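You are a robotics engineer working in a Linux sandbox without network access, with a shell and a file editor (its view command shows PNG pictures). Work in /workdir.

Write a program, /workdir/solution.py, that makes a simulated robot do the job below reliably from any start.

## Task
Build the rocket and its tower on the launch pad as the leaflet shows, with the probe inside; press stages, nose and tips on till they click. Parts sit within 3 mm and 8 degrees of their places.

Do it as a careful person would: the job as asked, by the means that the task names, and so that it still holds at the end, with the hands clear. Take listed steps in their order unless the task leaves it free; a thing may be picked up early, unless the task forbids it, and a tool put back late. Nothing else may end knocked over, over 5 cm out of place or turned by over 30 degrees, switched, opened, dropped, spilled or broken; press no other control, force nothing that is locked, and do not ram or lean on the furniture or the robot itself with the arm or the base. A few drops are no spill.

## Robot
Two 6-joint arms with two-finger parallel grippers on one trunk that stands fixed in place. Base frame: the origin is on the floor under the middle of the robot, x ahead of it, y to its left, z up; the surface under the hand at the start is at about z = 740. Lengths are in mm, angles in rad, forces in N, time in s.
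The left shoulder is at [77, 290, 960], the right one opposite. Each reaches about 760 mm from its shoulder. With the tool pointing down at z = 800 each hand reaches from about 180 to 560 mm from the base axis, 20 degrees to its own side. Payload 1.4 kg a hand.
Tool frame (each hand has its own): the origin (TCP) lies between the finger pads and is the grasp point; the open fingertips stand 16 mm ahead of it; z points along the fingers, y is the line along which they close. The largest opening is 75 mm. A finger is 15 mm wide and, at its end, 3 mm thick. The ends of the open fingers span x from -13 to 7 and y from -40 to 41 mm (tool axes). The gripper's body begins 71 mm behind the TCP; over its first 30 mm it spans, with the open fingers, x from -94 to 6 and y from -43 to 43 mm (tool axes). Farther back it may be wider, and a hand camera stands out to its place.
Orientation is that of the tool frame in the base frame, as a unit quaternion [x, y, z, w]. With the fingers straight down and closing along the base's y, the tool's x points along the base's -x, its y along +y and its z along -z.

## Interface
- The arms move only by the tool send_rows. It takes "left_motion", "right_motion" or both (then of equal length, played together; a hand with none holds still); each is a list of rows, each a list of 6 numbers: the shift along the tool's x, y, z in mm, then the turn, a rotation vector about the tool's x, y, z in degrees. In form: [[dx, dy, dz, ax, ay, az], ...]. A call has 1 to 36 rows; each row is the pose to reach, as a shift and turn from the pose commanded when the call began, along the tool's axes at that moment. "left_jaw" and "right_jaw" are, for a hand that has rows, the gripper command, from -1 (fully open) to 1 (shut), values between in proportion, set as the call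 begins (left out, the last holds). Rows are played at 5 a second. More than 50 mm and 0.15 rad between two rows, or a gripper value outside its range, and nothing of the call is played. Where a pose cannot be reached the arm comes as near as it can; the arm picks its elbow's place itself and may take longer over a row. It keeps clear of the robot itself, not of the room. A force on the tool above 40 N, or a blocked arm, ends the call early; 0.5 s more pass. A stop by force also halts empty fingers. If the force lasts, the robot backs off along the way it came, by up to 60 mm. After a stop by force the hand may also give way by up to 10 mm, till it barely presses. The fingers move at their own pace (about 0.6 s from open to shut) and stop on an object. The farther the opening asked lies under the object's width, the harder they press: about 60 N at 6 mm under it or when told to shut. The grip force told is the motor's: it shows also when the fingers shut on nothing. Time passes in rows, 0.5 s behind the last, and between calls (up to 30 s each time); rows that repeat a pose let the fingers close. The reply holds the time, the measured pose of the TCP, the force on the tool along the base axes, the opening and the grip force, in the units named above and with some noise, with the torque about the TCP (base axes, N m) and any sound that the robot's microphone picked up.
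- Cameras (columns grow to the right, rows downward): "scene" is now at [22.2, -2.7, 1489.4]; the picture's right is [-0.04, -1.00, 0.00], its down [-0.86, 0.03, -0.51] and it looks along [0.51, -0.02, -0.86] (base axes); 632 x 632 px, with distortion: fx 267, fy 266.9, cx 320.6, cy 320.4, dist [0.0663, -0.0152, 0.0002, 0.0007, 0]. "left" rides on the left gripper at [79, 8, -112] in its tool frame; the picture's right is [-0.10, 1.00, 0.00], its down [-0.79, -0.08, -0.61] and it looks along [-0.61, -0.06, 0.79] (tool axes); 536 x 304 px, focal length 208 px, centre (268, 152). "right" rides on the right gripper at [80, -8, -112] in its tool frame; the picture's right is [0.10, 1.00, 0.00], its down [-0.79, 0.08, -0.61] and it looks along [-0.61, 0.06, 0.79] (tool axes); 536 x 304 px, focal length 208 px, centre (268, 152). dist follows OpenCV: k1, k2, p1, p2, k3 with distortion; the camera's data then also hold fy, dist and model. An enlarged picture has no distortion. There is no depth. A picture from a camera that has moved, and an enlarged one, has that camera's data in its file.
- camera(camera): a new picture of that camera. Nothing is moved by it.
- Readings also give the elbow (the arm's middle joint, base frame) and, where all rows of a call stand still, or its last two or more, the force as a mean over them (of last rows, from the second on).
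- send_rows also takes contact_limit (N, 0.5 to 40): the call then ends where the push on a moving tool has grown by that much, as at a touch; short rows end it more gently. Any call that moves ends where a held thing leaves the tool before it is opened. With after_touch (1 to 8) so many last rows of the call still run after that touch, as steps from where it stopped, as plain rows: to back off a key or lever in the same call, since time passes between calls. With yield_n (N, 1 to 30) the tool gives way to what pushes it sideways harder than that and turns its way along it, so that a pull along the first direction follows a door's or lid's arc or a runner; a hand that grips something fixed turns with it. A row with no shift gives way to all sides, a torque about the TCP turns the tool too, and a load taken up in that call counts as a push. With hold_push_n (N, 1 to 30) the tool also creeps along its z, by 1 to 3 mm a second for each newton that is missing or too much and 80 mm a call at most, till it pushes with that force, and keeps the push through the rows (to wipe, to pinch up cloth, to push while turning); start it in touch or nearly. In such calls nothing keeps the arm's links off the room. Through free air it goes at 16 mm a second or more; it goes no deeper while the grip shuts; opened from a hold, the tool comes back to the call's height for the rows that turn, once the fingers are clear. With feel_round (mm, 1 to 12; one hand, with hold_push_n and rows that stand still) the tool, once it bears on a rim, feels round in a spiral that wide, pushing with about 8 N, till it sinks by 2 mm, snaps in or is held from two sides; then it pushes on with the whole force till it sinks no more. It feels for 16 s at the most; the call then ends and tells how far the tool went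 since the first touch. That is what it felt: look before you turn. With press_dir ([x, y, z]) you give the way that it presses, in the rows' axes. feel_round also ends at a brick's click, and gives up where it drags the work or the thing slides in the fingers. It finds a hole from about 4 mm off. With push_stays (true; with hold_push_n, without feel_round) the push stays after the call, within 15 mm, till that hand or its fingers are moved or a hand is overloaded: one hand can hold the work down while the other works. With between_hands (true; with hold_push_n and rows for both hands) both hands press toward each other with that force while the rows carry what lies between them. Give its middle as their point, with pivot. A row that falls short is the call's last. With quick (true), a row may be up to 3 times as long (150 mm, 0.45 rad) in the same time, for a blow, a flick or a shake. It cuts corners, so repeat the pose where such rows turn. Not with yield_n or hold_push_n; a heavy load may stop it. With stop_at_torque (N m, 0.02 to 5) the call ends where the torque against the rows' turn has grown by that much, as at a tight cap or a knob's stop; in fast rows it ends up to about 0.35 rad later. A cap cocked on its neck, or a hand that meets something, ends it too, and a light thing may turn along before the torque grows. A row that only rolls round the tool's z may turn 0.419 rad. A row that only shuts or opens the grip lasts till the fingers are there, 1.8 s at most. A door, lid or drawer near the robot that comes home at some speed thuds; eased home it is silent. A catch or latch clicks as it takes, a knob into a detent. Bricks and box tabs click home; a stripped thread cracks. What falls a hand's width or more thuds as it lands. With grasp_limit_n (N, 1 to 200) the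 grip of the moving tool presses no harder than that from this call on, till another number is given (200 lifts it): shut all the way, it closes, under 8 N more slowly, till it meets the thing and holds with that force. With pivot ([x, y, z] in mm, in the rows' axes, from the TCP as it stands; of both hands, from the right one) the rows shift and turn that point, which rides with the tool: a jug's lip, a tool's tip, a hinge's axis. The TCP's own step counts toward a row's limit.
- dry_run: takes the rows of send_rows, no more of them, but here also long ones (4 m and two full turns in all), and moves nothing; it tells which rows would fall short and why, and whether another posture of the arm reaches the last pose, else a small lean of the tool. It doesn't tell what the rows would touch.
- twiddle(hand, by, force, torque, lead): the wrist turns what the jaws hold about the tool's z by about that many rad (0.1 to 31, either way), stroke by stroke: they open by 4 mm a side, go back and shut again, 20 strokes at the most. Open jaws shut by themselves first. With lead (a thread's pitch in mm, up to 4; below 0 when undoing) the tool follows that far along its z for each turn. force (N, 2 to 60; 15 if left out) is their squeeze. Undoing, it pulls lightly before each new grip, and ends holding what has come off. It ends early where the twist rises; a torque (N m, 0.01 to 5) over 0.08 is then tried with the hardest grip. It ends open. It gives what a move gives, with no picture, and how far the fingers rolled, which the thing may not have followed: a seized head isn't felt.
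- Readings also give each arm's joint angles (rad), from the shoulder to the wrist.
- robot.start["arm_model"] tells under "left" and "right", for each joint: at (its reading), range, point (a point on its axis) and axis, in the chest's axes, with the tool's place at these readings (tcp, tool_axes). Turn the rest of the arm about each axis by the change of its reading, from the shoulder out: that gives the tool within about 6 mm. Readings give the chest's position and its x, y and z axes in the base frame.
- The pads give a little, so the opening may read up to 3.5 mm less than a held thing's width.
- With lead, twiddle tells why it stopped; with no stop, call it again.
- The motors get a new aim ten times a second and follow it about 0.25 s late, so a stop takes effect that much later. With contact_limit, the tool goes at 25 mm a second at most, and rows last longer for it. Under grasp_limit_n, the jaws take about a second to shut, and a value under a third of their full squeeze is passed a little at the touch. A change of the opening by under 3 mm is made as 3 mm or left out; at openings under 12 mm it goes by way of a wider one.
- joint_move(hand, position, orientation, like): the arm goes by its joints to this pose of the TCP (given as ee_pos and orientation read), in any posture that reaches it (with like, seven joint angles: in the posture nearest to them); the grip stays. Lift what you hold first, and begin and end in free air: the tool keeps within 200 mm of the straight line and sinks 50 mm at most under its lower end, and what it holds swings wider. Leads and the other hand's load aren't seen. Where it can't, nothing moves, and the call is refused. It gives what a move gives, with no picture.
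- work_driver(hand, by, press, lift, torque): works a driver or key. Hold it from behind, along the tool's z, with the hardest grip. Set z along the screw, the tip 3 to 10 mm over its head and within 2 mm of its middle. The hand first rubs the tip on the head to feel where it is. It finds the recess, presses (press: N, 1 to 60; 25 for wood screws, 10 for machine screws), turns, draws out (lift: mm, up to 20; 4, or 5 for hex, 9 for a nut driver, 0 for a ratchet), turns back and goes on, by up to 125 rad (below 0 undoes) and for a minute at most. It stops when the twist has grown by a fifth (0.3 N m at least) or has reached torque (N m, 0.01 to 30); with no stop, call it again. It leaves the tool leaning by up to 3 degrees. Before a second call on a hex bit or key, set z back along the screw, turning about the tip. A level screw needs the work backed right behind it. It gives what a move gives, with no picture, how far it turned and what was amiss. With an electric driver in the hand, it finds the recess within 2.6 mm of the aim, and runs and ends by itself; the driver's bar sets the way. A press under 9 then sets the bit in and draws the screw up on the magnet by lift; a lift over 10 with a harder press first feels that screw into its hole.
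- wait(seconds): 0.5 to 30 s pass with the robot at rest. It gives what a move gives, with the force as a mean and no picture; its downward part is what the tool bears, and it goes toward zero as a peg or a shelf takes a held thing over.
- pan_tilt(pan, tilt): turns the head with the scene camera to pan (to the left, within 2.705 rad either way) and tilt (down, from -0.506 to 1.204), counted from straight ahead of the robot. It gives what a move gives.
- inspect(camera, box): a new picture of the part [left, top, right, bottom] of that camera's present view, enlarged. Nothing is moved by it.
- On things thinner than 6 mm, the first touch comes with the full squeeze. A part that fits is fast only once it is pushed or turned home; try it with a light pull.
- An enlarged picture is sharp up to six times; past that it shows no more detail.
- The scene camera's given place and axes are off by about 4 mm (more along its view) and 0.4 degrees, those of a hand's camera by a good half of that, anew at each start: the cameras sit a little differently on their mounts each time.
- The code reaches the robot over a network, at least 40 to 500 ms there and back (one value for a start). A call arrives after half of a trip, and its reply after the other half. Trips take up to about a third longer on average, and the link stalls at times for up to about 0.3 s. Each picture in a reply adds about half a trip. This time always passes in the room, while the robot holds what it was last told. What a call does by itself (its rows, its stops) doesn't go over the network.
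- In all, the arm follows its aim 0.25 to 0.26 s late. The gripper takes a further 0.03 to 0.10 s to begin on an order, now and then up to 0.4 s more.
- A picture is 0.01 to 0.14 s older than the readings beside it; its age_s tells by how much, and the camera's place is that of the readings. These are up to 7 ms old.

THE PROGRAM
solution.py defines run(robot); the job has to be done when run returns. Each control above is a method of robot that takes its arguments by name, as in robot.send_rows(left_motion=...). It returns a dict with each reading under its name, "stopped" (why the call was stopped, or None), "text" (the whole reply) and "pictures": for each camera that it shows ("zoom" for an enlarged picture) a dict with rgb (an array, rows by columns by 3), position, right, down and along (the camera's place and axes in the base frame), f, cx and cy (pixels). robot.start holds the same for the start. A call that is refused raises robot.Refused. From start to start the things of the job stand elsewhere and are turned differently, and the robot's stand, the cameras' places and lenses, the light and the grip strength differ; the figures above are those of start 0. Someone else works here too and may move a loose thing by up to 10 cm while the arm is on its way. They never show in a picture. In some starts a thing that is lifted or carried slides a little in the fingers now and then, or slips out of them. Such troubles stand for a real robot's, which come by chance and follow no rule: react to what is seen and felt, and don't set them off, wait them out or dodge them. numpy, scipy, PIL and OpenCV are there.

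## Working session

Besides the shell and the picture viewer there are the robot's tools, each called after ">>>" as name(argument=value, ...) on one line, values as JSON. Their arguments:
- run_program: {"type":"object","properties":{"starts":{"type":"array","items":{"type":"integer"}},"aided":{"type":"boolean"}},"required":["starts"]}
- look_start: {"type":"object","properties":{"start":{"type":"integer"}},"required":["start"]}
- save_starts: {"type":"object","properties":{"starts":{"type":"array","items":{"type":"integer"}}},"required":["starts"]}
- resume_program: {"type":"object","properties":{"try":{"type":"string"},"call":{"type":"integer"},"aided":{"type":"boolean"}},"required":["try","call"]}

Start 0 reads:
clock: 0.0
left_ee_pos: [311.6, 122.5, 993.3]
left_orientation: [0.004, 1.0, 0.0, 0.005]
left_contact_force: [0.0, 0.5, 0.1]
left_moment: [0.0, 0.0, 0.01]
left_gripper_width: 75.1
left_finger_force: 0.0
left_joint angles: [0.545, 0.276, 0.0, 1.457, 1.401, 1.576, 0.536]
left_elbow: [138.1, 253.0, 1214.0]
right_ee_pos: [301.3, -141.8, 1011.8]
right_orientation: [-0.005, 1.0, 0.003, 0.001]
right_contact_force: [0.0, -0.1, 0.1]
right_moment: [0.0, 0.01, -0.03]
right_gripper_width: 75.1
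right_finger_force: 0.0
right_joint angles: [0.506, 0.213, 0.0, 1.463, 1.463, 1.567, 0.496]
right_elbow: [126.0, -263.0, 1218.0]
chest position: [-0.0, -0.2, 959.8]
chest axes: [[1.0, 0.0, 0.0], [0.0, 1.0, 0.0], [0.0, 0.0, 1.0]]
head pan, tilt: [-0.038, 1.033]
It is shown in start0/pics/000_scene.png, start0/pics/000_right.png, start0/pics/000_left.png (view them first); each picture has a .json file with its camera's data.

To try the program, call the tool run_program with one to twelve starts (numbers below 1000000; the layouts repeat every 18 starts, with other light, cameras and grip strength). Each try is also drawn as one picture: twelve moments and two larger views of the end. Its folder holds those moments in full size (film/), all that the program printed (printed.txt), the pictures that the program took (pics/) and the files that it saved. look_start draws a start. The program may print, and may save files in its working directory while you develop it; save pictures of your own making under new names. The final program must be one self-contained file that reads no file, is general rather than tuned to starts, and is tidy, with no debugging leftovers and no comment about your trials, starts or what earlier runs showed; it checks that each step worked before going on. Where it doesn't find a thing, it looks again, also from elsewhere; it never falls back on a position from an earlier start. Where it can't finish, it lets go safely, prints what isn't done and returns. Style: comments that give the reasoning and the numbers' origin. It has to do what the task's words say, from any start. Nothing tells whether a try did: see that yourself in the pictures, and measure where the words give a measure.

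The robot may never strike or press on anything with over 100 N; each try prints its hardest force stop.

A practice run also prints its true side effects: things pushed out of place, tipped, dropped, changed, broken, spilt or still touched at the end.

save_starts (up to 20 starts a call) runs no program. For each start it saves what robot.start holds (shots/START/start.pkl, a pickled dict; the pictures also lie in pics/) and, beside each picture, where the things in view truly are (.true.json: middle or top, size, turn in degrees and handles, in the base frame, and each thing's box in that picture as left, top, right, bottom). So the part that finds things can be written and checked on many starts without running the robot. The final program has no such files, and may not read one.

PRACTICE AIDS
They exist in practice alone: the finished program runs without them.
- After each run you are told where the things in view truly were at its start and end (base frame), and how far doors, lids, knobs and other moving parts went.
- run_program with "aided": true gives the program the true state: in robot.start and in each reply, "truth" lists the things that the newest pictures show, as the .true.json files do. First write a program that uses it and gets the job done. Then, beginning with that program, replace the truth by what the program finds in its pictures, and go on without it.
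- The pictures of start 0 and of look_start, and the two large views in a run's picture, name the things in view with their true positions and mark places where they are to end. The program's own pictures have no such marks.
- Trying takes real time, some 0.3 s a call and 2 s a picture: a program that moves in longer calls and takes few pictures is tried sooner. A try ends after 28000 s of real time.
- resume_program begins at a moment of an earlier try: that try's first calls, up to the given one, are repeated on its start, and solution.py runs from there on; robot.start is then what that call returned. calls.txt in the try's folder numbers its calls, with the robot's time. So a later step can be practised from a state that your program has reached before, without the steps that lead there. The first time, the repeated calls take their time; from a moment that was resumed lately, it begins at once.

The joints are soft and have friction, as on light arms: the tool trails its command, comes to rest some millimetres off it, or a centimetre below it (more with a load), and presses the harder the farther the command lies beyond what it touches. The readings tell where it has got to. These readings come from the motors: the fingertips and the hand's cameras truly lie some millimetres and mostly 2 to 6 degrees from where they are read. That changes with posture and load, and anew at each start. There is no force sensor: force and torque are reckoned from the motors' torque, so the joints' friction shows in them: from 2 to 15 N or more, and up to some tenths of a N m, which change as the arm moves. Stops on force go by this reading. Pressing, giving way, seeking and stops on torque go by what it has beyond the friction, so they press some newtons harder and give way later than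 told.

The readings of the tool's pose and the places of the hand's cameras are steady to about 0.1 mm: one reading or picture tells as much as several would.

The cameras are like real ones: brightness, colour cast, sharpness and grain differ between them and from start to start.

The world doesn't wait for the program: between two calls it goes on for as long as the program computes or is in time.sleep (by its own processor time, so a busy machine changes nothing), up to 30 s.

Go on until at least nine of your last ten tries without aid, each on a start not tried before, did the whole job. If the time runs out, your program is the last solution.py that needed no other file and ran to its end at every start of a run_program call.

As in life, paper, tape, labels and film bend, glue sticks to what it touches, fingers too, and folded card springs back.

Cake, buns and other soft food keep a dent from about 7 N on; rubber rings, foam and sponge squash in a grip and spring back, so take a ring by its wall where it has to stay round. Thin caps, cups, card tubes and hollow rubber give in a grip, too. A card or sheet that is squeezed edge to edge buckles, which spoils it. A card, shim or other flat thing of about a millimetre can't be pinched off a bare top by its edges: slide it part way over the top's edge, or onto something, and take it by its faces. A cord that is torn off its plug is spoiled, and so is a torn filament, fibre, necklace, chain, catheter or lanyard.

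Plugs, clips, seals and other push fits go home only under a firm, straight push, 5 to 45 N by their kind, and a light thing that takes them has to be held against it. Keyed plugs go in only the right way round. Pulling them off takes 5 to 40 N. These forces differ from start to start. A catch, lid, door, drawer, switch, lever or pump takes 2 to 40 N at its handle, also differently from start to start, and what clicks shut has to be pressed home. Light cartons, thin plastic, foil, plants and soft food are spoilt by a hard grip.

```bash
cd /workdir; ls -laR . | head -50; nproc; free -g; python3 -c "import cv2, numpy, scipy; print(cv2.__version__, numpy.__version__, scipy.__version__)"; cat start0/pics/*.json
```

```text
.:
total 16
drwxr-xr-x  4 agent agent 4096 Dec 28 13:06 .
drwxr-xr-x 22 root  root  4096 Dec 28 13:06 ..
drwxr-xr-x  2 agent agent 4096 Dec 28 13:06 pics
drwxr-xr-x  3 agent agent 4096 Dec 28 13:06 start0

./pics:
total 8
drwxr-xr-x 2 agent agent 4096 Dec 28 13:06 .
drwxr-xr-x 4 agent agent 4096 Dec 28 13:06 ..

./start0:
total 12
drwxr-xr-x 3 agent agent 4096 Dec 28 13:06 .
drwxr-xr-x 4 agent agent 4096 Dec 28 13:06 ..
drwxr-xr-x 2 agent agent 4096 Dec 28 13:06 pics

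./start0/pics:
total 1072
drwxr-xr-x 2 agent agent   4096 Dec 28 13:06 .
drwxr-xr-x 3 agent agent   4096 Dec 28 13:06 ..
-rw-r--r-- 1 agent agent    197 Jan  1  1970 000_left.json
-rw-r--r-- 1 agent agent 250122 Jan  1  1970 000_left.png
-rw-r--r-- 1 agent agent    195 Jan  1  1970 000_right.json
-rw-r--r-- 1 agent agent 251241 Jan  1  1970 000_right.png
-rw-r--r-- 1 agent agent    272 Jan  1  1970 000_scene.json
-rw-r--r-- 1 agent agent 568241 Jan  1  1970 000_scene.png
2
               total        used        free      shared  buff/cache   available
Mem:               3           0           3           0           0           3
Swap:              0           0           0
4.12.0 2.3.5 1.16.1
{"position": [231.0, 130.2, 1104.2], "right": [0.1074, 0.9942, 0.0023], "down": [0.7798, -0.0856, 0.6203], "along": [0.6168, -0.0649, -0.7844], "f": 208.3, "cx": 268.0, "cy": 152.0, "age_s": 0.027}{"position": [221.8, -150.3, 1124.0], "right": [-0.1068, 0.9943, 0.0053], "down": [0.7848, 0.081, 0.6143], "along": [0.6104, 0.0697, -0.789], "f": 208.3, "cx": 268.0, "cy": 152.0, "age_s": 0.053}{"position": [22.2, -2.7, 1489.4], "right": [-0.0388, -0.9992, 0.0], "down": [-0.8581, 0.0333, -0.5124], "along": [0.512, -0.0199, -0.8588], "f": 267.0, "cx": 320.6, "cy": 320.4, "fy": 266.9, "dist": [0.0663, -0.0152, 0.0002, 0.0007, 0], "model": "radial", "age_s": 0.045}
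```

View /workdir/start0/pics/000_scene.png

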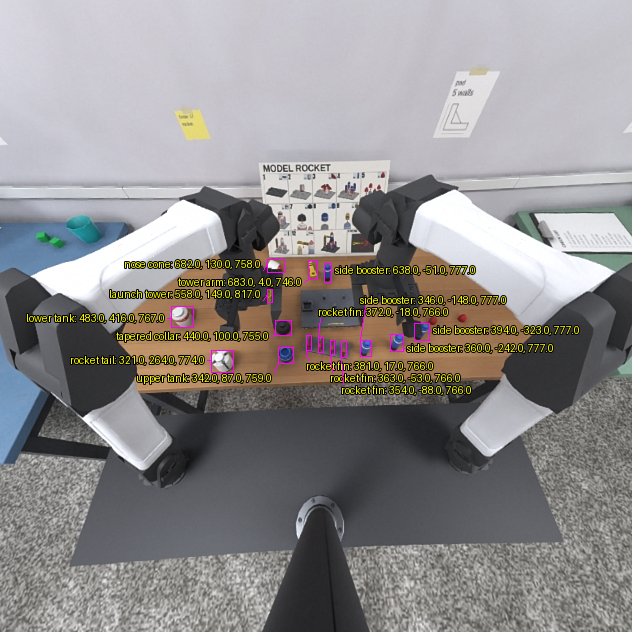

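View /workdir/start0/pics/000_right.png

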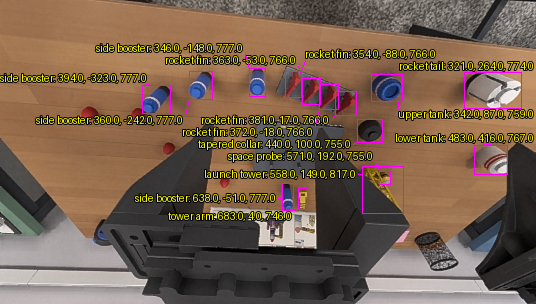

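View /workdir/start0/pics/000_left.png

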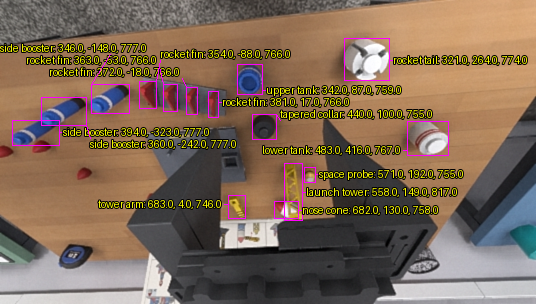

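>>> save_starts(starts=[0,1,2,3,4,5,6,7,8,9,10,11,12,13,14,15,16,17])

```text
shots/0: start.pkl, pics/000_scene.true.json, pics/000_right.true.json, pics/000_left.true.json
shots/1: start.pkl, pics/000_scene.true.json, pics/000_right.true.json, pics/000_left.true.json
shots/2: start.pkl, pics/000_scene.true.json, pics/000_right.true.json, pics/000_left.true.json
shots/3: start.pkl, pics/000_scene.true.json, pics/000_right.true.json, pics/000_left.true.json
shots/4: start.pkl, pics/000_scene.true.json, pics/000_right.true.json, pics/000_left.true.json
shots/5: start.pkl, pics/000_scene.true.json, pics/000_right.true.json, pics/000_left.true.json
shots/6: start.pkl, pics/000_scene.true.json, pics/000_right.true.json, pics/000_left.true.json
shots/7: start.pkl, pics/000_scene.true.json, pics/000_right.true.json, pics/000_left.true.json
shots/8: start.pkl, pics/000_scene.true.json, pics/000_right.true.json, pics/000_left.true.json
shots/9: start.pkl, pics/000_scene.true.json, pics/000_right.true.json, pics/000_left.true.json
shots/10: start.pkl, pics/000_scene.true.json, pics/000_right.true.json, pics/000_left.true.json
shots/11: start.pkl, pics/000_scene.true.json, pics/000_right.true.json, pics/000_left.true.json
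shots/12: start.pkl, pics/000_scene.true.json, pics/000_right.true.json, pics/000_left.true.json
shots/13: start.pkl, pics/000_scene.true.json, pics/000_right.true.json, pics/000_left.true.json
shots/14: start.pkl, pics/000_scene.true.json, pics/000_right.true.json, pics/000_left.true.json
shots/15: start.pkl, pics/000_scene.true.json, pics/000_right.true.json, pics/000_left.true.json
shots/16: start.pkl, pics/000_scene.true.json, pics/000_right.true.json, pics/000_left.true.json
shots/17: start.pkl, pics/000_scene.true.json, pics/000_right.true.json, pics/000_left.true.json
```

```bash
cd /workdir; ls shots/0 shots/0/pics; cat shots/0/pics/*scene*.true.json; python3 -c "
import pickle
d=pickle.load(open('shots/0/start.pkl','rb'))
for k,v in d.items():
    if k=='pictures':
        for c,p in v.items(): print(c,{kk:(vv if kk!='rgb' else vv.shape) for kk,vv in p.items()})
    else: print(k,repr(v))
"
```

```text
shots/0:
pics
start.pkl

shots/0/pics:
000_left.json
000_left.png
000_left.true.json
000_right.json
000_right.png
000_right.true.json
000_scene.json
000_scene.png
000_scene.true.json
{"time_s": 0.0, "things": [{"name": "rocket tail", "centre": [321.0, 264.0, 774.0], "size": [48.0, 48.0, 68.0], "yaw": -50.0, "tilt": 0, "foot_top_z": [740.0, 808.0], "box": [211, 350, 233, 372]}, {"name": "rocket fin", "centre": [381.0, 17.0, 766.0], "size": [46.0, 8.0, 40.0], "yaw": -15.0, "tilt": 0, "foot_top_z": [746.0, 785.0], "box": [306, 335, 311, 350]}, {"name": "rocket fin", "centre": [372.0, -18.0, 766.0], "size": [46.0, 8.0, 40.0], "yaw": -15.0, "tilt": 0, "foot_top_z": [746.0, 785.0], "box": [318, 337, 323, 352]}, {"name": "rocket fin", "centre": [363.0, -53.0, 766.0], "size": [46.0, 8.0, 40.0], "yaw": -15.0, "tilt": 0, "foot_top_z": [746.0, 785.0], "box": [330, 340, 334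, 354]}, {"name": "rocket fin", "centre": [354.0, -88.0, 766.0], "size": [46.0, 8.0, 40.0], "yaw": -15.0, "tilt": 0, "foot_top_z": [746.0, 785.0], "box": [341, 341, 346, 357]}, {"name": "space probe", "centre": [571.0, 192.0, 755.0], "size": [22.0, 22.0, 31.0], "yaw": 36.0, "tilt": 0, "foot_top_z": [740.0, 771.0]}, {"name": "side booster", "centre": [638.0, -51.0, 777.0], "size": [24.0, 24.0, 74.0], "yaw": 109.0, "tilt": 0, "foot_top_z": [740.0, 814.0], "box": [324, 263, 331, 282]}, {"name": "side booster", "centre": [394.0, -323.0, 777.0], "size": [24.0, 24.0, 74.0], "yaw": -126.0, "tilt": 0, "foot_top_z": [740.0, 814.0], "box": [414, 323, 429, 340]}, {"name": "side booster", "centre": [360.0, -242.0, 777.0], "size": [24.0, 24.0, 74.0], "yaw": 161.0, "tilt": 0, "foot_top_z": [740.0, 814.0], "box": [390, 334, 403, 351]}, {"name": "side booster", "centre": [346.0, -148.0, 777.0], "size": [24.0, 24.0, 74.0], "yaw": -145.0, "tilt": 0, "foot_top_z": [740.0, 814.0], "box": [360, 340, 371, 356]}, {"name": "launch tower", "centre": [558.0, 149.0, 817.0], "size": [24.0, 24.0, 154.0], "yaw": -85.0, "tilt": 0, "foot_top_z": [740.0, 894.0], "box": [267, 289, 272, 302]}, {"name": "tower arm", "centre": [683.0, 4.0, 746.0], "size": [77.0, 22.0, 13.0], "yaw": 11.0, "tilt": 0, "foot_top_z": [740.0, 753.0], "box": [308, 260, 317, 279]}, {"name": "lower tank", "centre": [483.0, 416.0, 767.0], "size": [48.0, 48.0, 55.0], "yaw": 57.0, "tilt": 0, "foot_top_z": [740.0, 795.0], "box": [171, 306, 193, 327]}, {"name": "tapered collar", "centre": [440.0, 100.0, 755.0], "size": [48.0, 48.0, 31.0], "yaw": -103.0, "tilt": 0, "foot_top_z": [740.0, 771.0], "box": [275, 320, 291, 335]}, {"name": "upper tank", "centre": [342.0, 87.0, 759.0], "size": [40.0, 40.0, 38.0], "yaw": -152.0, "tilt": 0, "foot_top_z":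 [740.0, 778.0], "box": [278, 347, 293, 363]}, {"name": "nose cone", "centre": [682.0, 130.0, 758.0], "size": [40.0, 40.0, 57.0], "yaw": -60.0, "tilt": 104, "foot_top_z": [726.0, 789.0], "box": [267, 259, 284, 272]}]}stopped None
text 'clock: 0.0\nleft_ee_pos: [311.6, 122.5, 993.3]\nleft_orientation: [0.004, 1.0, 0.0, 0.005]\nleft_contact_force: [0.0, 0.5, 0.1]\nleft_moment: [0.0, 0.0, 0.01]\nleft_gripper_width: 75.1\nleft_finger_force: 0.0\nleft_joint angles: [0.545, 0.276, 0.0, 1.457, 1.401, 1.576, 0.536]\nleft_elbow: [138.1, 253.0, 1214.0]\nright_ee_pos: [301.3, -141.8, 1011.8]\nright_orientation: [-0.005, 1.0, 0.003, 0.001]\nright_contact_force: [0.0, -0.1, 0.1]\nright_moment: [0.0, 0.01, -0.03]\nright_gripper_width: 75.1\nright_finger_force: 0.0\nright_joint angles: [0.506, 0.213, 0.0, 1.463, 1.463, 1.567, 0.496]\nright_elbow: [126.0, -263.0, 1218.0]\nchest position: [-0.0, -0.2, 959.8]\nchest axes: [[1.0, 0.0, 0.0], [0.0, 1.0, 0.0], [0.0, 0.0, 1.0]]\nhead pan, tilt: [-0.038, 1.033]'
clock 0.0
left_ee_pos [311.6, 122.5, 993.3]
left_orientation [0.004, 1.0, 0.0, 0.005]
left_contact_force [0.0, 0.5, 0.1]
left_moment [0.0, 0.0, 0.01]
left_gripper_width 75.1
left_finger_force 0.0
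left_joint angles [0.545, 0.276, 0.0, 1.457, 1.401, 1.576, 0.536]
left_elbow [138.1, 253.0, 1214.0]
right_ee_pos [301.3, -141.8, 1011.8]
right_orientation [-0.005, 1.0, 0.003, 0.001]
right_contact_force [0.0, -0.1, 0.1]
right_moment [0.0, 0.01, -0.03]
right_gripper_width 75.1
right_finger_force 0.0
right_joint angles [0.506, 0.213, 0.0, 1.463, 1.463, 1.567, 0.496]
right_elbow [126.0, -263.0, 1218.0]
chest position [-0.0, -0.2, 959.8]
chest axes [[1.0, 0.0, 0.0], [0.0, 1.0, 0.0], [0.0, 0.0, 1.0]]
head pan, tilt [-0.038, 1.033]
scene {'position': array([  22.2,   -2.7, 1489.4]), 'right': array([-0.0388, -0.9992,  0.    ]), 'down': array([-0.8581,  0.0333, -0.5124]), 'along': array([ 0.512 , -0.0199, -0.8588]), 'f': 267.0, 'cx': 320.6, 'cy': 320.4, 'fy': 266.9, 'dist': array([ 0.0663, -0.0152,  0.0002,  0.0007,  0.    ]), 'model': 'radial', 'age_s': 0.045, 'rgb': (632, 632, 3)}
right {'position': array([ 221.8, -150.3, 1124. ]), 'right': array([-0.1068,  0.9943,  0.0053]), 'down': array([0.7848, 0.081 , 0.6143]), 'along': array([ 0.6104,  0.0697, -0.789 ]), 'f': 208.3, 'cx': 268.0, 'cy': 152.0, 'age_s': 0.053, 'rgb': (304, 536, 3)}
left {'position': array([ 231. ,  130.2, 1104.2]), 'right': array([0.1074, 0.9942, 0.0023]), 'down': array([ 0.7798, -0.0856,  0.6203]), 'along': array([ 0.6168, -0.0649, -0.7844]), 'f': 208.3, 'cx': 268.0, 'cy': 152.0, 'age_s': 0.027, 'rgb': (304, 536, 3)}
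arm_model {'left': {'at': [0.54437, 0.27489, 0.0, 1.45665, 1.40167, 1.57603, 0.53512], 'range': [[-2.58309, 3.01942], [-1.53589, 2.05949], [0.0, 0.0], [0.03491, 3.05433], [-1.53589, 1.53589], [0.03491, 3.10669], [-2.05949, 2.05949]], 'point': [[60.0, 300.0, -40.9], [77.1, 289.6, 0.0], [77.1, 289.6, 0.0], [138.4, 252.5, 254.1], [353.5, 122.3, 274.1], [387.9, 101.6, 200.4], [354.4, 122.0, 164.8]], 'axis': [[0.0, 0.0, -1.0], [0.5178, 0.8555, 0.0], [0.0, 0.0, 0.0], [0.5178, 0.8555, 0.0], [0.5178, 0.8555, 0.0], [0.8555, -0.5178, 0.0084], [-0.0099, -0.0002, 1.0]], 'slides': [False, False, False, False, False, False, False], 'tcp': [311.7, 122.4, 33.4], 'tool_axes': [[-0.9999, 0.0091, -0.0099], [0.0091, 1.0, 0.0003], [0.0099, 0.0002, -1.0]]}, 'right': {'at': [0.50597, 0.21241, 0.0, 1.46259, 1.46276, 1.56765, 0.49585], 'range': [[-2.58309, 3.01942], [-1.53589, 2.05949], [0.0, 0.0], [0.03491, 3.05433], [-1.53589, 1.53589], [0.03491, 3.10669], [-2.05949, 2.05949]], 'point': [[60.0, -300.0, -40.9], [77.5, -290.3, 0.0], [77.5, -290.3, 0.0], [126.2, -263.3, 258.1], [344.8, -142.2, 292.2], [379.6, -123.0, 218.4], [345.1, -141.9, 182.9]], 'axis': [[0.0, 0.0, 1.0], [-0.4846, 0.8747, 0.0], [0.0, 0.0, 0.0], [-0.4846, 0.8747, 0.0], [-0.4846, 0.8747, 0.0], [-0.8747, -0.4846, -0.0037], [0.0017, 0.0046, -1.0]], 'slides': [False, False, False, False, False, False, False], 'tcp': [301.3, -141.8, 51.9], 'tool_axes': [[-0.9999, -0.0101, -0.0018], [-0.0101, 0.9999, 0.0046], [0.0017, 0.0046, -1.0]]}}
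```

```bash
cd /workdir; cat > solution.py <<'EOF'
import numpy as np
from PIL import Image
def run(robot):
    print(dir(robot))
    print(robot.start.keys())
    print(robot.start.get('truth'))
    def save(r,n):
        for k,p in r['pictures'].items():
            print(n,k,{kk:(vv if kk!='rgb' else vv.shape) for kk,vv in p.items()})
    r=robot.inspect(camera='scene',box=[255,155,395,265]); save(r,'leaf'); print(r['text'])
    r=robot.inspect(camera='scene',box=[255,240,395,370]); save(r,'pad')
    rows=[[0,30*(i+1),0,0,0,0] for i in range(10)]
    rows2=[[0,-30*(i+1),0,0,0,0] for i in range(10)]
    r=robot.send_rows(left_motion=rows,right_motion=rows2); print(r['text']); print(r.keys()); save(r,'move')
    r=robot.camera(camera='scene'); save(r,'scene')
    for b in [[255,155,330,215],[320,155,395,215],[255,200,330,260],[320,200,395,260],[255,155,395,265],[280,270,380,370],[160,240,300,380],[340,240,480,380]]:
        r=robot.inspect(camera='scene',box=b); save(r,'z')
        print(r.get('truth'))
EOF
```

```text
(no output)
```

>>> run_program(starts=[0], aided=true)

```text
start 0: the program ran to its end; ended at 4 s after 12 calls; force stops 0; side effects: none; picture: runs/002_start0/film.png
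truly, at the start (base frame, mm): rocket tail middle [321.0, 264.0, 774.0], turned -50.0 degrees; rocket fin middle [381.0, 17.0, 766.0], turned -15.0 degrees; rocket fin middle [372.0, -18.0, 766.0], turned -15.0 degrees; rocket fin middle [363.0, -53.0, 766.0], turned -15.0 degrees; rocket fin middle [354.0, -88.0, 766.0], turned -15.0 degrees; space probe middle [571.0, 192.0, 755.0], turned 36.0 degrees; side booster middle [638.0, -51.0, 777.0], turned 109.0 degrees; side booster middle [394.0, -323.0, 777.0], turned -126.0 degrees; side booster middle [360.0, -242.0, 777.0], turned 161.0 degrees; side booster middle [346.0, -148.0, 777.0], turned -145.0 degrees; launch tower middle [558.0, 149.0, 817.0], turned -85.0 degrees; tower arm middle [683.0, 4.0, 746.0], turned 11.0 degrees; lower tank middle [483.0, 416.0, 767.0], turned 57.0 degrees; tapered collar middle [440.0, 100.0, 755.0], turned -103.0 degrees; upper tank middle [342.0, 87.0, 759.0], turned -152.0 degrees; nose cone middle [682.0, 130.0, 758.0], turned -60.0 degrees
truly, at the end (base frame, mm): rocket tail middle [321.0, 264.0, 774.0], turned -50.0 degrees; rocket fin middle [381.0, 17.0, 766.0], turned -15.0 degrees; rocket fin middle [372.0, -18.0, 766.0], turned -15.0 degrees; rocket fin middle [363.0, -53.0, 766.0], turned -15.0 degrees; rocket fin middle [354.0, -88.0, 766.0], turned -15.0 degrees; space probe middle [571.0, 192.0, 755.0], turned 36.0 degrees; side booster middle [638.0, -51.0, 777.0], turned 109.0 degrees; side booster middle [394.0, -323.0, 777.0], turned -126.0 degrees; side booster middle [360.0, -242.0, 777.0], turned 161.0 degrees; side booster middle [346.0, -148.0, 777.0], turned -145.0 degrees; launch tower middle [558.0, 149.0, 817.0], turned -85.0 degrees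; tower arm middle [683.0, 4.0, 746.0], turned 11.0 degrees; lower tank middle [483.0, 416.0, 767.0], turned 57.0 degrees; tapered collar middle [440.0, 100.0, 755.0], turned -103.0 degrees; upper tank middle [342.0, 87.0, 759.0], turned -152.0 degrees; nose cone middle [682.0, 130.0, 758.0], turned -60.0 degrees
: array([  22.2,   -2.7, 1489.4]), 'right': array([-0.0388, -0.9992,  0.    ]), 'down': array([-0.8581,  0.0333, -0.5124]), 'along': array([ 0.512 , -0.0199, -0.8588]), 'f': 1211.3, 'cx': -81.7, 'cy': 362.6, 'age_s': 0.051, 'rgb': (632, 632, 3)}
[{'name': 'rocket tail', 'centre': [321.0, 264.0, 774.0], 'size': [48.0, 48.0, 68.0], 'yaw': -50.0, 'tilt': 0, 'foot_top_z': [740.0, 808.0]}, {'name': 'rocket fin', 'centre': [381.0, 17.0, 766.0], 'size': [46.0, 8.0, 40.0], 'yaw': -15.0, 'tilt': 0, 'foot_top_z': [746.0, 785.0]}, {'name': 'rocket fin', 'centre': [372.0, -18.0, 766.0], 'size': [46.0, 8.0, 40.0], 'yaw': -15.0, 'tilt': 0, 'foot_top_z': [746.0, 785.0]}, {'name': 'rocket fin', 'centre': [363.0, -53.0, 766.0], 'size': [46.0, 8.0, 40.0], 'yaw': -15.0, 'tilt': 0, 'foot_top_z': [746.0, 785.0]}, {'name': 'rocket fin', 'centre': [354.0, -88.0, 766.0], 'size': [46.0, 8.0, 40.0], 'yaw': -15.0, 'tilt': 0, 'foot_top_z': [746.0, 785.0]}, {'name': 'space probe', 'centre': [571.0, 192.0, 755.0], 'size': [22.0, 22.0, 31.0], 'yaw': 36.0, 'tilt': 0, 'foot_top_z': [740.0, 771.0]}, {'name': 'side booster', 'centre': [638.0, -51.0, 777.0], 'size': [24.0, 24.0, 74.0], 'yaw': 109.0, 'tilt': 0, 'foot_top_z': [740.0, 814.0]}, {'name': 'side booster', 'centre': [394.0, -323.0, 777.0], 'size': [24.0, 24.0, 74.0], 'yaw': -126.0, 'tilt': 0, 'foot_top_z': [740.0, 814.0]}, {'name': 'side booster', 'centre': [360.0, -242.0, 777.0], 'size': [24.0, 24.0, 74.0], 'yaw': 161.0, 'tilt': 0, 'foot_top_z':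 [740.0, 814.0]}, {'name': 'side booster', 'centre': [346.0, -148.0, 777.0], 'size': [24.0, 24.0, 74.0], 'yaw': -145.0, 'tilt': 0, 'foot_top_z': [740.0, 814.0]}, {'name': 'launch tower', 'centre': [558.0, 149.0, 817.0], 'size': [24.0, 24.0, 154.0], 'yaw': -85.0, 'tilt': 0, 'foot_top_z': [740.0, 894.0]}, {'name': 'tower arm', 'centre': [683.0, 4.0, 746.0], 'size': [77.0, 22.0, 13.0], 'yaw': 11.0, 'tilt': 0, 'foot_top_z': [740.0, 753.0]}, {'name': 'lower tank', 'centre': [483.0, 416.0, 767.0], 'size': [48.0, 48.0, 55.0], 'yaw': 57.0, 'tilt': 0, 'foot_top_z': [740.0, 795.0]}, {'name': 'tapered collar', 'centre': [440.0, 100.0, 755.0], 'size': [48.0, 48.0, 31.0], 'yaw': -103.0, 'tilt': 0, 'foot_top_z': [740.0, 771.0]}, {'name': 'upper tank', 'centre': [342.0, 87.0, 759.0], 'size': [40.0, 40.0, 38.0], 'yaw': -152.0, 'tilt': 0, 'foot_top_z': [740.0, 778.0]}, {'name': 'nose cone', 'centre': [682.0, 130.0, 758.0], 'size': [40.0, 40.0, 57.0], 'yaw': -60.0, 'tilt': 104, 'foot_top_z': [726.0, 789.0]}]
```

```bash
cd /workdir; ls -R runs; cat runs/002_start0/calls.txt; cut -c1-600 runs/002_start0/printed.txt | head -60
```

```text
runs:
002_start0

runs/002_start0:
calls.txt
film
film.png
pics
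printed.txt
solution.py

runs/002_start0/film:
00_0s.png
01_0s.png
02_0s.png
03_3s.png
04_3s.png
05_3s.png
06_3s.png
07_3s.png
08_3s.png
09_4s.png
10_4s.png
11_4s.png

runs/002_start0/pics:
000_left.json
000_left.png
000_right.json
000_right.png
000_scene.json
000_scene.png
001_zoom.json
001_zoom.png
002_zoom.json
002_zoom.png
004_scene.json
004_scene.png
005_zoom.json
005_zoom.png
006_zoom.json
006_zoom.png
007_zoom.json
007_zoom.png
008_zoom.json
008_zoom.png
009_zoom.json
009_zoom.png
010_zoom.json
010_zoom.png
011_zoom.json
011_zoom.png
012_zoom.json
012_zoom.png
1 0.1 s inspect
2 0.2 s inspect
3 2.8 s send_rows
4 2.9 s camera
5 3.0 s inspect
6 3.1 s inspect
7 3.2 s inspect
8 3.3 s inspect
9 3.4 s inspect
10 3.5 s inspect
11 3.6 s inspect
12 3.7 s inspect
['Refused', '__class__', '__delattr__', '__dict__', '__dir__', '__doc__', '__eq__', '__firstlineno__', '__format__', '__ge__', '__getattr__', '__getattribute__', '__getstate__', '__gt__', '__hash__', '__init__', '__init_subclass__', '__le__', '__lt__', '__module__', '__ne__', '__new__', '__reduce__', '__reduce_ex__', '__repr__', '__setattr__', '__sizeof__', '__static_attributes__', '__str__', '__subclasshook__', '__weakref__', '_answer', '_n', 'start']
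dict_keys(['stopped', 'text', 'clock', 'left_ee_pos', 'left_orientation', 'left_contact_force', 'left_moment', 'left_gripper_width', 'left_finger_force', 'left_joint angles', 'left_elbow', 'right_ee_pos', 'right_orientation', 'right_contact_force', 'right_moment', 'right_gripper_width', 'right_finger_force', 'right_joint angles', 'right_elbow', 'chest position', 'chest axes', 'head pan, tilt', 'truth', 'pictures', 'arm_model'])
[{'name': 'rocket tail', 'centre': [321.0, 264.0, 774.0], 'size': [48.0, 48.0, 68.0], 'yaw': -50.0, 'tilt': 0, 'foot_top_z': [740.0, 808.0]}, {'name': 'rocket fin', 'centre': [381.0, 17.0, 766.0], 'size': [46.0, 8.0, 40.0], 'yaw': -15.0, 'tilt': 0, 'foot_top_z': [746.0, 785.0]}, {'name': 'rocket fin', 'centre': [372.0, -18.0, 766.0], 'size': [46.0, 8.0, 40.0], 'yaw': -15.0, 'tilt': 0, 'foot_top_z': [746.0, 785.0]}, {'name': 'rocket fin', 'centre': [363.0, -53.0, 766.0], 'size': [46.0, 8.0, 40.0], 'yaw': -15.0, 'tilt': 0, 'foot_top_z': [746.0, 785.0]}, {'name': 'rocket fin', 'centre': [354.0, -
leaf zoom {'position': array([  22.2,   -2.7, 1489.4]), 'right': array([-0.0388, -0.9992,  0.    ]), 'down': array([-0.8581,  0.0333, -0.5124]), 'along': array([ 0.512 , -0.0199, -0.8588]), 'f': 1213.9, 'cx': 296.3, 'cy': 808.9, 'age_s': 0.049, 'rgb': (632, 632, 3)}
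4.55 times; it has an f, cx and cy of its own
pad zoom {'position': array([  22.2,   -2.7, 1489.4]), 'right': array([-0.0388, -0.9992,  0.    ]), 'down': array([-0.8581,  0.0333, -0.5124]), 'along': array([ 0.512 , -0.0199, -0.8588]), 'f': 1211.3, 'cx': 296.4, 'cy': 384.8, 'age_s': 0.035, 'rgb': (632, 632, 3)}
clock: 2.8
left_ee_pos: [308.4, 419.2, 993.0]
left_orientation: [-0.009, 1.0, 0.005, 0.0]
left_contact_force: [-2.5, -1.1, -2.0]
left_moment: [0.0, 0.0, 0.07]
left_gripper_width: 75.1
left_finger_force: 0.0
left_joint angles: [-0.386, 0.166, 0.0, 1.595, 1.379, 1.58, -0.367]
left_elbow: [118.9, 324.1, 1219.9]
right_ee_pos: [301.1, -438.2, 1008.6]
right_orientation: [0.01, 1.0, -0.003, 0.0]
right_contact_force: [-2.6, 1.4, -2.2]
right_moment: [0.01, -0.03, -0.11]
right_gripper_width: 75.1
right_finger_force: 0.1
right_joint angles: [-0.452, 0.176, 0.0, 1.52, 1.443, 1.576, -0.433]
right_elbow: [119.9, -329.1, 1220.0]
left joints allow a turn about the tool's z of: [1.571, -2.618]
right joints allow a turn about the tool's z of: [2.618, -1.571]
chest position: [-0.0, -0.2, 959.8]
chest axes: [[1.0, 0.0, 0.0], [0.0, 1.0, 0.0], [0.0, 0.0, 1.0]]
head pan, tilt: [-0.038, 1.033]
dict_keys(['stopped', 'text', 'clock', 'left_ee_pos', 'left_orientation', 'left_contact_force', 'left_moment', 'left_gripper_width', 'left_finger_force', 'left_joint angles', 'left_elbow', 'right_ee_pos', 'right_orientation', 'right_contact_force', 'right_moment', 'right_gripper_width', 'right_finger_force', 'right_joint angles', 'right_elbow', "left joints allow a turn about the tool's z of", "right joints allow a turn about the tool's z of", 'chest position', 'chest axes', 'head pan, tilt', 'truth', 'pictures'])
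scene scene {'position': array([  22.1,   -2.7, 1489.4]), 'right': array([-0.0388, -0.9992,  0.    ]), 'down': array([-0.8581,  0.0333, -0.5124]), 'along': array([ 0.512 , -0.0199, -0.8588]), 'f': 267.0, 'cx': 320.6, 'cy': 320.4, 'fy': 266.9, 'dist': array([ 0.0663, -0.0152,  0.0002,  0.0007,  0.    ]), 'model': 'radial', 'age_s': 0.038, 'rgb': (632, 632, 3)}
z zoom {'position': array([  22.2,   -2.7, 1489.4]), 'right': array([-0.0388, -0.9992,  0.    ]), 'down': array([-0.8581,  0.0333, -0.5124]), 'along': array([ 0.512 , -0.0199, -0.8588]), 'f': 2276.9, 'cx': 552.7, 'cy': 1450.2, 'age_s': 0.024, 'rgb': (632, 632, 3)}
[{'name': 'rocket tail', 'centre': [321.0, 264.0, 774.0], 'size': [48.0, 48.0, 68.0], 'yaw': -50.0, 'tilt': 0, 'foot_top_z': [740.0, 808.0]}, {'name': 'rocket fin', 'centre': [381.0, 17.0, 766.0], 'size': [46.0, 8.0, 40.0], 'yaw': -15.0, 'tilt': 0, 'foot_top_z': [746.0, 785.0]}, {'name': 'rocket fin', 'centre': [372.0, -18.0, 766.0], 'size': [46.0, 8.0, 40.0], 'yaw': -15.0, 'tilt': 0, 'foot_top_z': [746.0, 785.0]}, {'name': 'rocket fin', 'centre': [363.0, -53.0, 766.0], 'size': [46.0, 8.0, 40.0], 'yaw': -15.0, 'tilt': 0, 'foot_top_z': [746.0, 785.0]}, {'name': 'rocket fin', 'centre': [354.0, -
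z zoom {'position': array([  22.2,   -2.7, 1489.4]), 'right': array([-0.0388, -0.9992,  0.    ]), 'down': array([-0.8581,  0.0333, -0.5124]), 'along': array([ 0.512 , -0.0199, -0.8588]), 'f': 2281.6, 'cx': 5.8, 'cy': 1451.9, 'age_s': 0.023, 'rgb': (632, 632, 3)}
[{'name': 'rocket tail', 'centre': [321.0, 264.0, 774.0], 'size': [48.0, 48.0, 68.0], 'yaw': -50.0, 'tilt': 0, 'foot_top_z': [740.0, 808.0]}, {'name': 'rocket fin', 'centre': [381.0, 17.0, 766.0], 'size': [46.0, 8.0, 40.0], 'yaw': -15.0, 'tilt': 0, 'foot_top_z': [746.0, 785.0]}, {'name': 'rocket fin', 'centre': [372.0, -18.0, 766.0], 'size': [46.0, 8.0, 40.0], 'yaw': -15.0, 'tilt': 0, 'foot_top_z': [746.0, 785.0]}, {'name': 'rocket fin', 'centre': [363.0, -53.0, 766.0], 'size': [46.0, 8.0, 40.0], 'yaw': -15.0, 'tilt': 0, 'foot_top_z': [746.0, 785.0]}, {'name': 'rocket fin', 'centre': [354.0, -
z zoom {'position': array([  22.2,   -2.7, 1489.4]), 'right': array([-0.0388, -0.9992,  0.    ]), 'down': array([-0.8581,  0.0333, -0.5124]), 'along': array([ 0.512 , -0.0199, -0.8588]), 'f': 2262.8, 'cx': 552.5, 'cy': 1074.5, 'age_s': 0.033, 'rgb': (632, 632, 3)}
[{'name': 'rocket tail', 'centre': [321.0, 264.0, 774.0], 'size': [48.0, 48.0, 68.0], 'yaw': -50.0, 'tilt': 0, 'foot_top_z': [740.0, 808.0]}, {'name': 'rocket fin', 'centre': [381.0, 17.0, 766.0], 'size': [46.0, 8.0, 40.0], 'yaw': -15.0, 'tilt': 0, 'foot_top_z': [746.0, 785.0]}, {'name': 'rocket fin', 'centre': [372.0, -18.0, 766.0], 'size': [46.0, 8.0, 40.0], 'yaw': -15.0, 'tilt': 0, 'foot_top_z': [746.0, 785.0]}, {'name': 'rocket fin', 'centre': [363.0, -53.0, 766.0], 'size': [46.0, 8.0, 40.0], 'yaw': -15.0, 'tilt': 0, 'foot_top_z': [746.0, 785.0]}, {'name': 'rocket fin', 'centre': [354.0, -
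z zoom {'position': array([  22.2,   -2.7, 1489.4]), 'right': array([-0.0388, -0.9992,  0.    ]), 'down': array([-0.8581,  0.0333, -0.5124]), 'along': array([ 0.512 , -0.0199, -0.8588]), 'f': 2269.8, 'cx': 5.1, 'cy': 1076.2, 'age_s': 0.033, 'rgb': (632, 632, 3)}
[{'name': 'rocket tail', 'centre': [321.0, 264.0, 774.0], 'size': [48.0, 48.0, 68.0], 'yaw': -50.0, 'tilt': 0, 'foot_top_z': [740.0, 808.0]}, {'name': 'rocket fin', 'centre': [381.0, 17.0, 766.0], 'size': [46.0, 8.0, 40.0], 'yaw': -15.0, 'tilt': 0, 'foot_top_z': [746.0, 785.0]}, {'name': 'rocket fin', 'centre': [372.0, -18.0, 766.0], 'size': [46.0, 8.0, 40.0], 'yaw': -15.0, 'tilt': 0, 'foot_top_z': [746.0, 785.0]}, {'name': 'rocket fin', 'centre': [363.0, -53.0, 766.0], 'size': [46.0, 8.0, 40.0], 'yaw': -15.0, 'tilt': 0, 'foot_top_z': [746.0, 785.0]}, {'name': 'rocket fin', 'centre': [354.0, -
z zoom {'position': array([  22.2,   -2.7, 1489.4]), 'right': array([-0.0388, -0.9992,  0.    ]), 'down': array([-0.8581,  0.0333, -0.5124]), 'along': array([ 0.512 , -0.0199, -0.8588]), 'f': 1213.9, 'cx': 296.3, 'cy': 808.9, 'age_s': 0.032, 'rgb': (632, 632, 3)}
[{'name': 'rocket tail', 'centre': [321.0, 264.0, 774.0], 'size': [48.0, 48.0, 68.0], 'yaw': -50.0, 'tilt': 0, 'foot_top_z': [740.0, 808.0]}, {'name': 'rocket fin', 'centre': [381.0, 17.0, 766.0], 'size': [46.0, 8.0, 40.0], 'yaw': -15.0, 'tilt': 0, 'foot_top_z': [746.0, 785.0]}, {'name': 'rocket fin', 'centre': [372.0, -18.0, 766.0], 'size': [46.0, 8.0, 40.0], 'yaw': -15.0, 'tilt': 0, 'foot_top_z': [746.0, 785.0]}, {'name': 'rocket fin', 'centre': [363.0, -53.0, 766.0], 'size': [46.0, 8.0, 40.0], 'yaw': -15.0, 'tilt': 0, 'foot_top_z': [746.0, 785.0]}, {'name': 'rocket fin', 'centre': [354.0, -
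z zoom {'position': array([  22.2,   -2.7, 1489.4]), 'right': array([-0.0388, -0.9992,  0.    ]), 'down': array([-0.8581,  0.0333, -0.5124]), 'along': array([ 0.512 , -0.0199, -0.8588]), 'f': 1690.1, 'cx': 256.8, 'cy': 318.3, 'age_s': 0.042, 'rgb': (632, 632, 3)}
[{'name': 'rocket tail', 'centre': [321.0, 264.0, 774.0], 'size': [48.0, 48.0, 68.0], 'yaw': -50.0, 'tilt': 0, 'foot_top_z': [740.0, 808.0]}, {'name': 'rocket fin', 'centre': [381.0, 17.0, 766.0], 'size': [46.0, 8.0, 40.0], 'yaw': -15.0, 'tilt': 0, 'foot_top_z': [746.0, 785.0]}, {'name': 'rocket fin', 'centre': [372.0, -18.0, 766.0], 'size': [46.0, 8.0, 40.0], 'yaw': -15.0, 'tilt': 0, 'foot_top_z': [746.0, 785.0]}, {'name': 'rocket fin', 'centre': [363.0, -53.0, 766.0], 'size': [46.0, 8.0, 40.0], 'yaw': -15.0, 'tilt': 0, 'foot_top_z': [746.0, 785.0]}, {'name': 'rocket fin', 'centre': [354.0, -
z zoom {'position': array([  22.2,   -2.7, 1489.4]), 'right': array([-0.0388, -0.9992,  0.    ]), 'down': array([-0.8581,  0.0333, -0.5124]), 'along': array([ 0.512 , -0.0199, -0.8588]), 'f': 1210.5, 'cx': 719.3, 'cy': 362.4, 'age_s': 0.041, 'rgb': (632, 632, 3)}
[{'name': 'rocket tail', 'centre': [321.0, 264.0, 774.0], 'size': [48.0, 48.0, 68.0], 'yaw': -50.0, 'tilt': 0, 'foot_top_z': [740.0, 808.0]}, {'name': 'rocket fin', 'centre': [381.0, 17.0, 766.0], 'size': [46.0, 8.0, 40.0], 'yaw': -15.0, 'tilt': 0, 'foot_top_z': [746.0, 785.0]}, {'name': 'rocket fin', 'centre': [372.0, -18.0, 766.0], 'size': [46.0, 8.0, 40.0], 'yaw': -15.0, 'tilt': 0, 'foot_top_z': [746.0, 785.0]}, {'name': 'rocket fin', 'centre': [363.0, -53.0, 766.0], 'size': [46.0, 8.0, 40.0], 'yaw': -15.0, 'tilt': 0, 'foot_top_z': [746.0, 785.0]}, {'name': 'rocket fin', 'centre': [354.0, -
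z zoom {'position': array([  22.2,   -2.7, 1489.4]), 'right': array([-0.0388, -0.9992,  0.    ]), 'down': array([-0.8581,  0.0333, -0.5124]), 'along': array([ 0.512 , -0.0199, -0.8588]), 'f': 1211.3, 'cx': -81.7, 'cy': 362.6, 'age_s': 0.051, 'rgb': (632, 632, 3)}
[{'name': 'rocket tail', 'centre': [321.0, 264.0, 774.0], 'size': [48.0, 48.0, 68.0], 'yaw': -50.0, 'tilt': 0, 'foot_top_z': [740.0, 808.0]}, {'name': 'rocket fin', 'centre': [381.0, 17.0, 766.0], 'size': [46.0, 8.0, 40.0], 'yaw': -15.0, 'tilt': 0, 'foot_top_z': [746.0, 785.0]}, {'name': 'rocket fin', 'centre': [372.0, -18.0, 766.0], 'size': [46.0, 8.0, 40.0], 'yaw': -15.0, 'tilt': 0, 'foot_top_z': [746.0, 785.0]}, {'name': 'rocket fin', 'centre': [363.0, -53.0, 766.0], 'size': [46.0, 8.0, 40.0], 'yaw': -15.0, 'tilt': 0, 'foot_top_z': [746.0, 785.0]}, {'name': 'rocket fin', 'centre': [354.0, -
```

View /workdir/runs/002_start0/film.png

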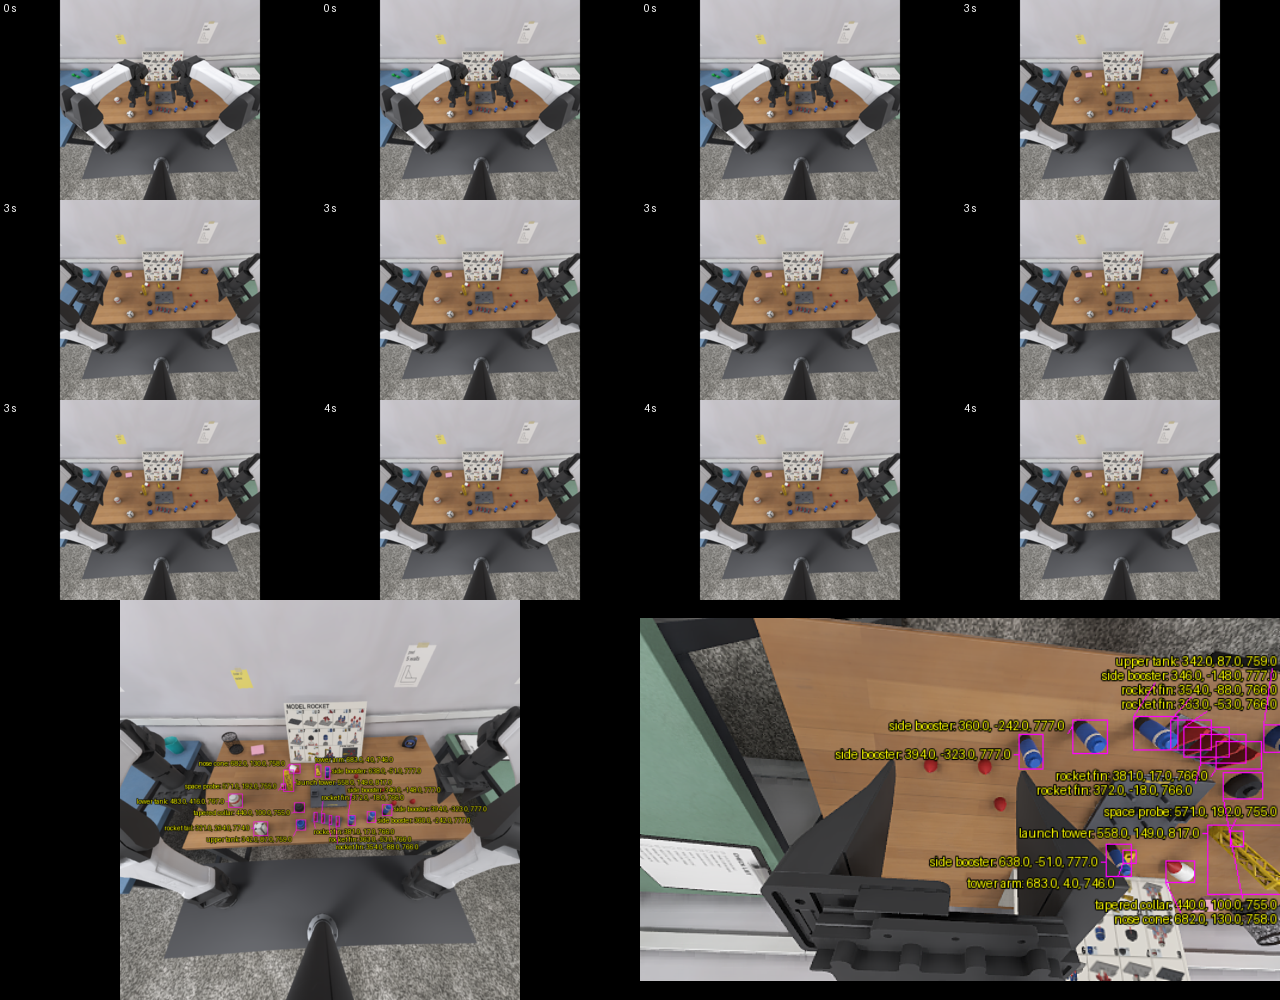

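View /workdir/runs/002_start0/pics/009_zoom.png

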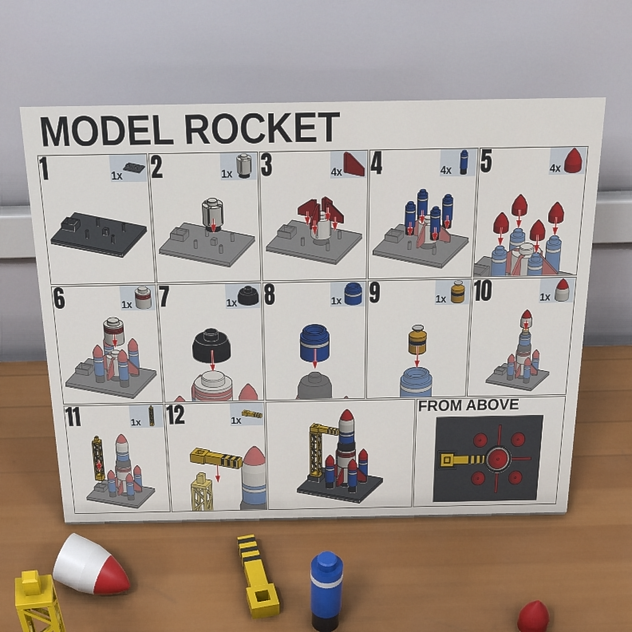

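```bash
cd /workdir; mkdir -p tmp; cat > mont.py <<'EOF'
import sys
from PIL import Image
def mont(files,out,cols=2,scale=1.0):
    ims=[Image.open(f).convert('RGB') if isinstance(f,str) else f for f in files]
    if scale!=1: ims=[i.resize((int(i.width*scale),int(i.height*scale)),Image.LANCZOS) for i in ims]
    w=max(i.width for i in ims);h=max(i.height for i in ims)
    rows=(len(ims)+cols-1)//cols
    M=Image.new('RGB',(w*cols,h*rows))
    for k,i in enumerate(ims): M.paste(i,((k%cols)*w,(k//cols)*h))
    M.save(out)
if __name__=='__main__':
    mont(sys.argv[4:],sys.argv[1],int(sys.argv[2]),float(sys.argv[3]))
EOF
P=runs/002_start0/pics; python3 mont.py tmp/a.png 2 1.2 $P/005_zoom.png $P/006_zoom.png $P/007_zoom.png $P/008_zoom.png; python3 mont.py tmp/b.png 3 1 $P/011_zoom.png $P/010_zoom.png $P/012_zoom.png
```

```text
(no output)
```

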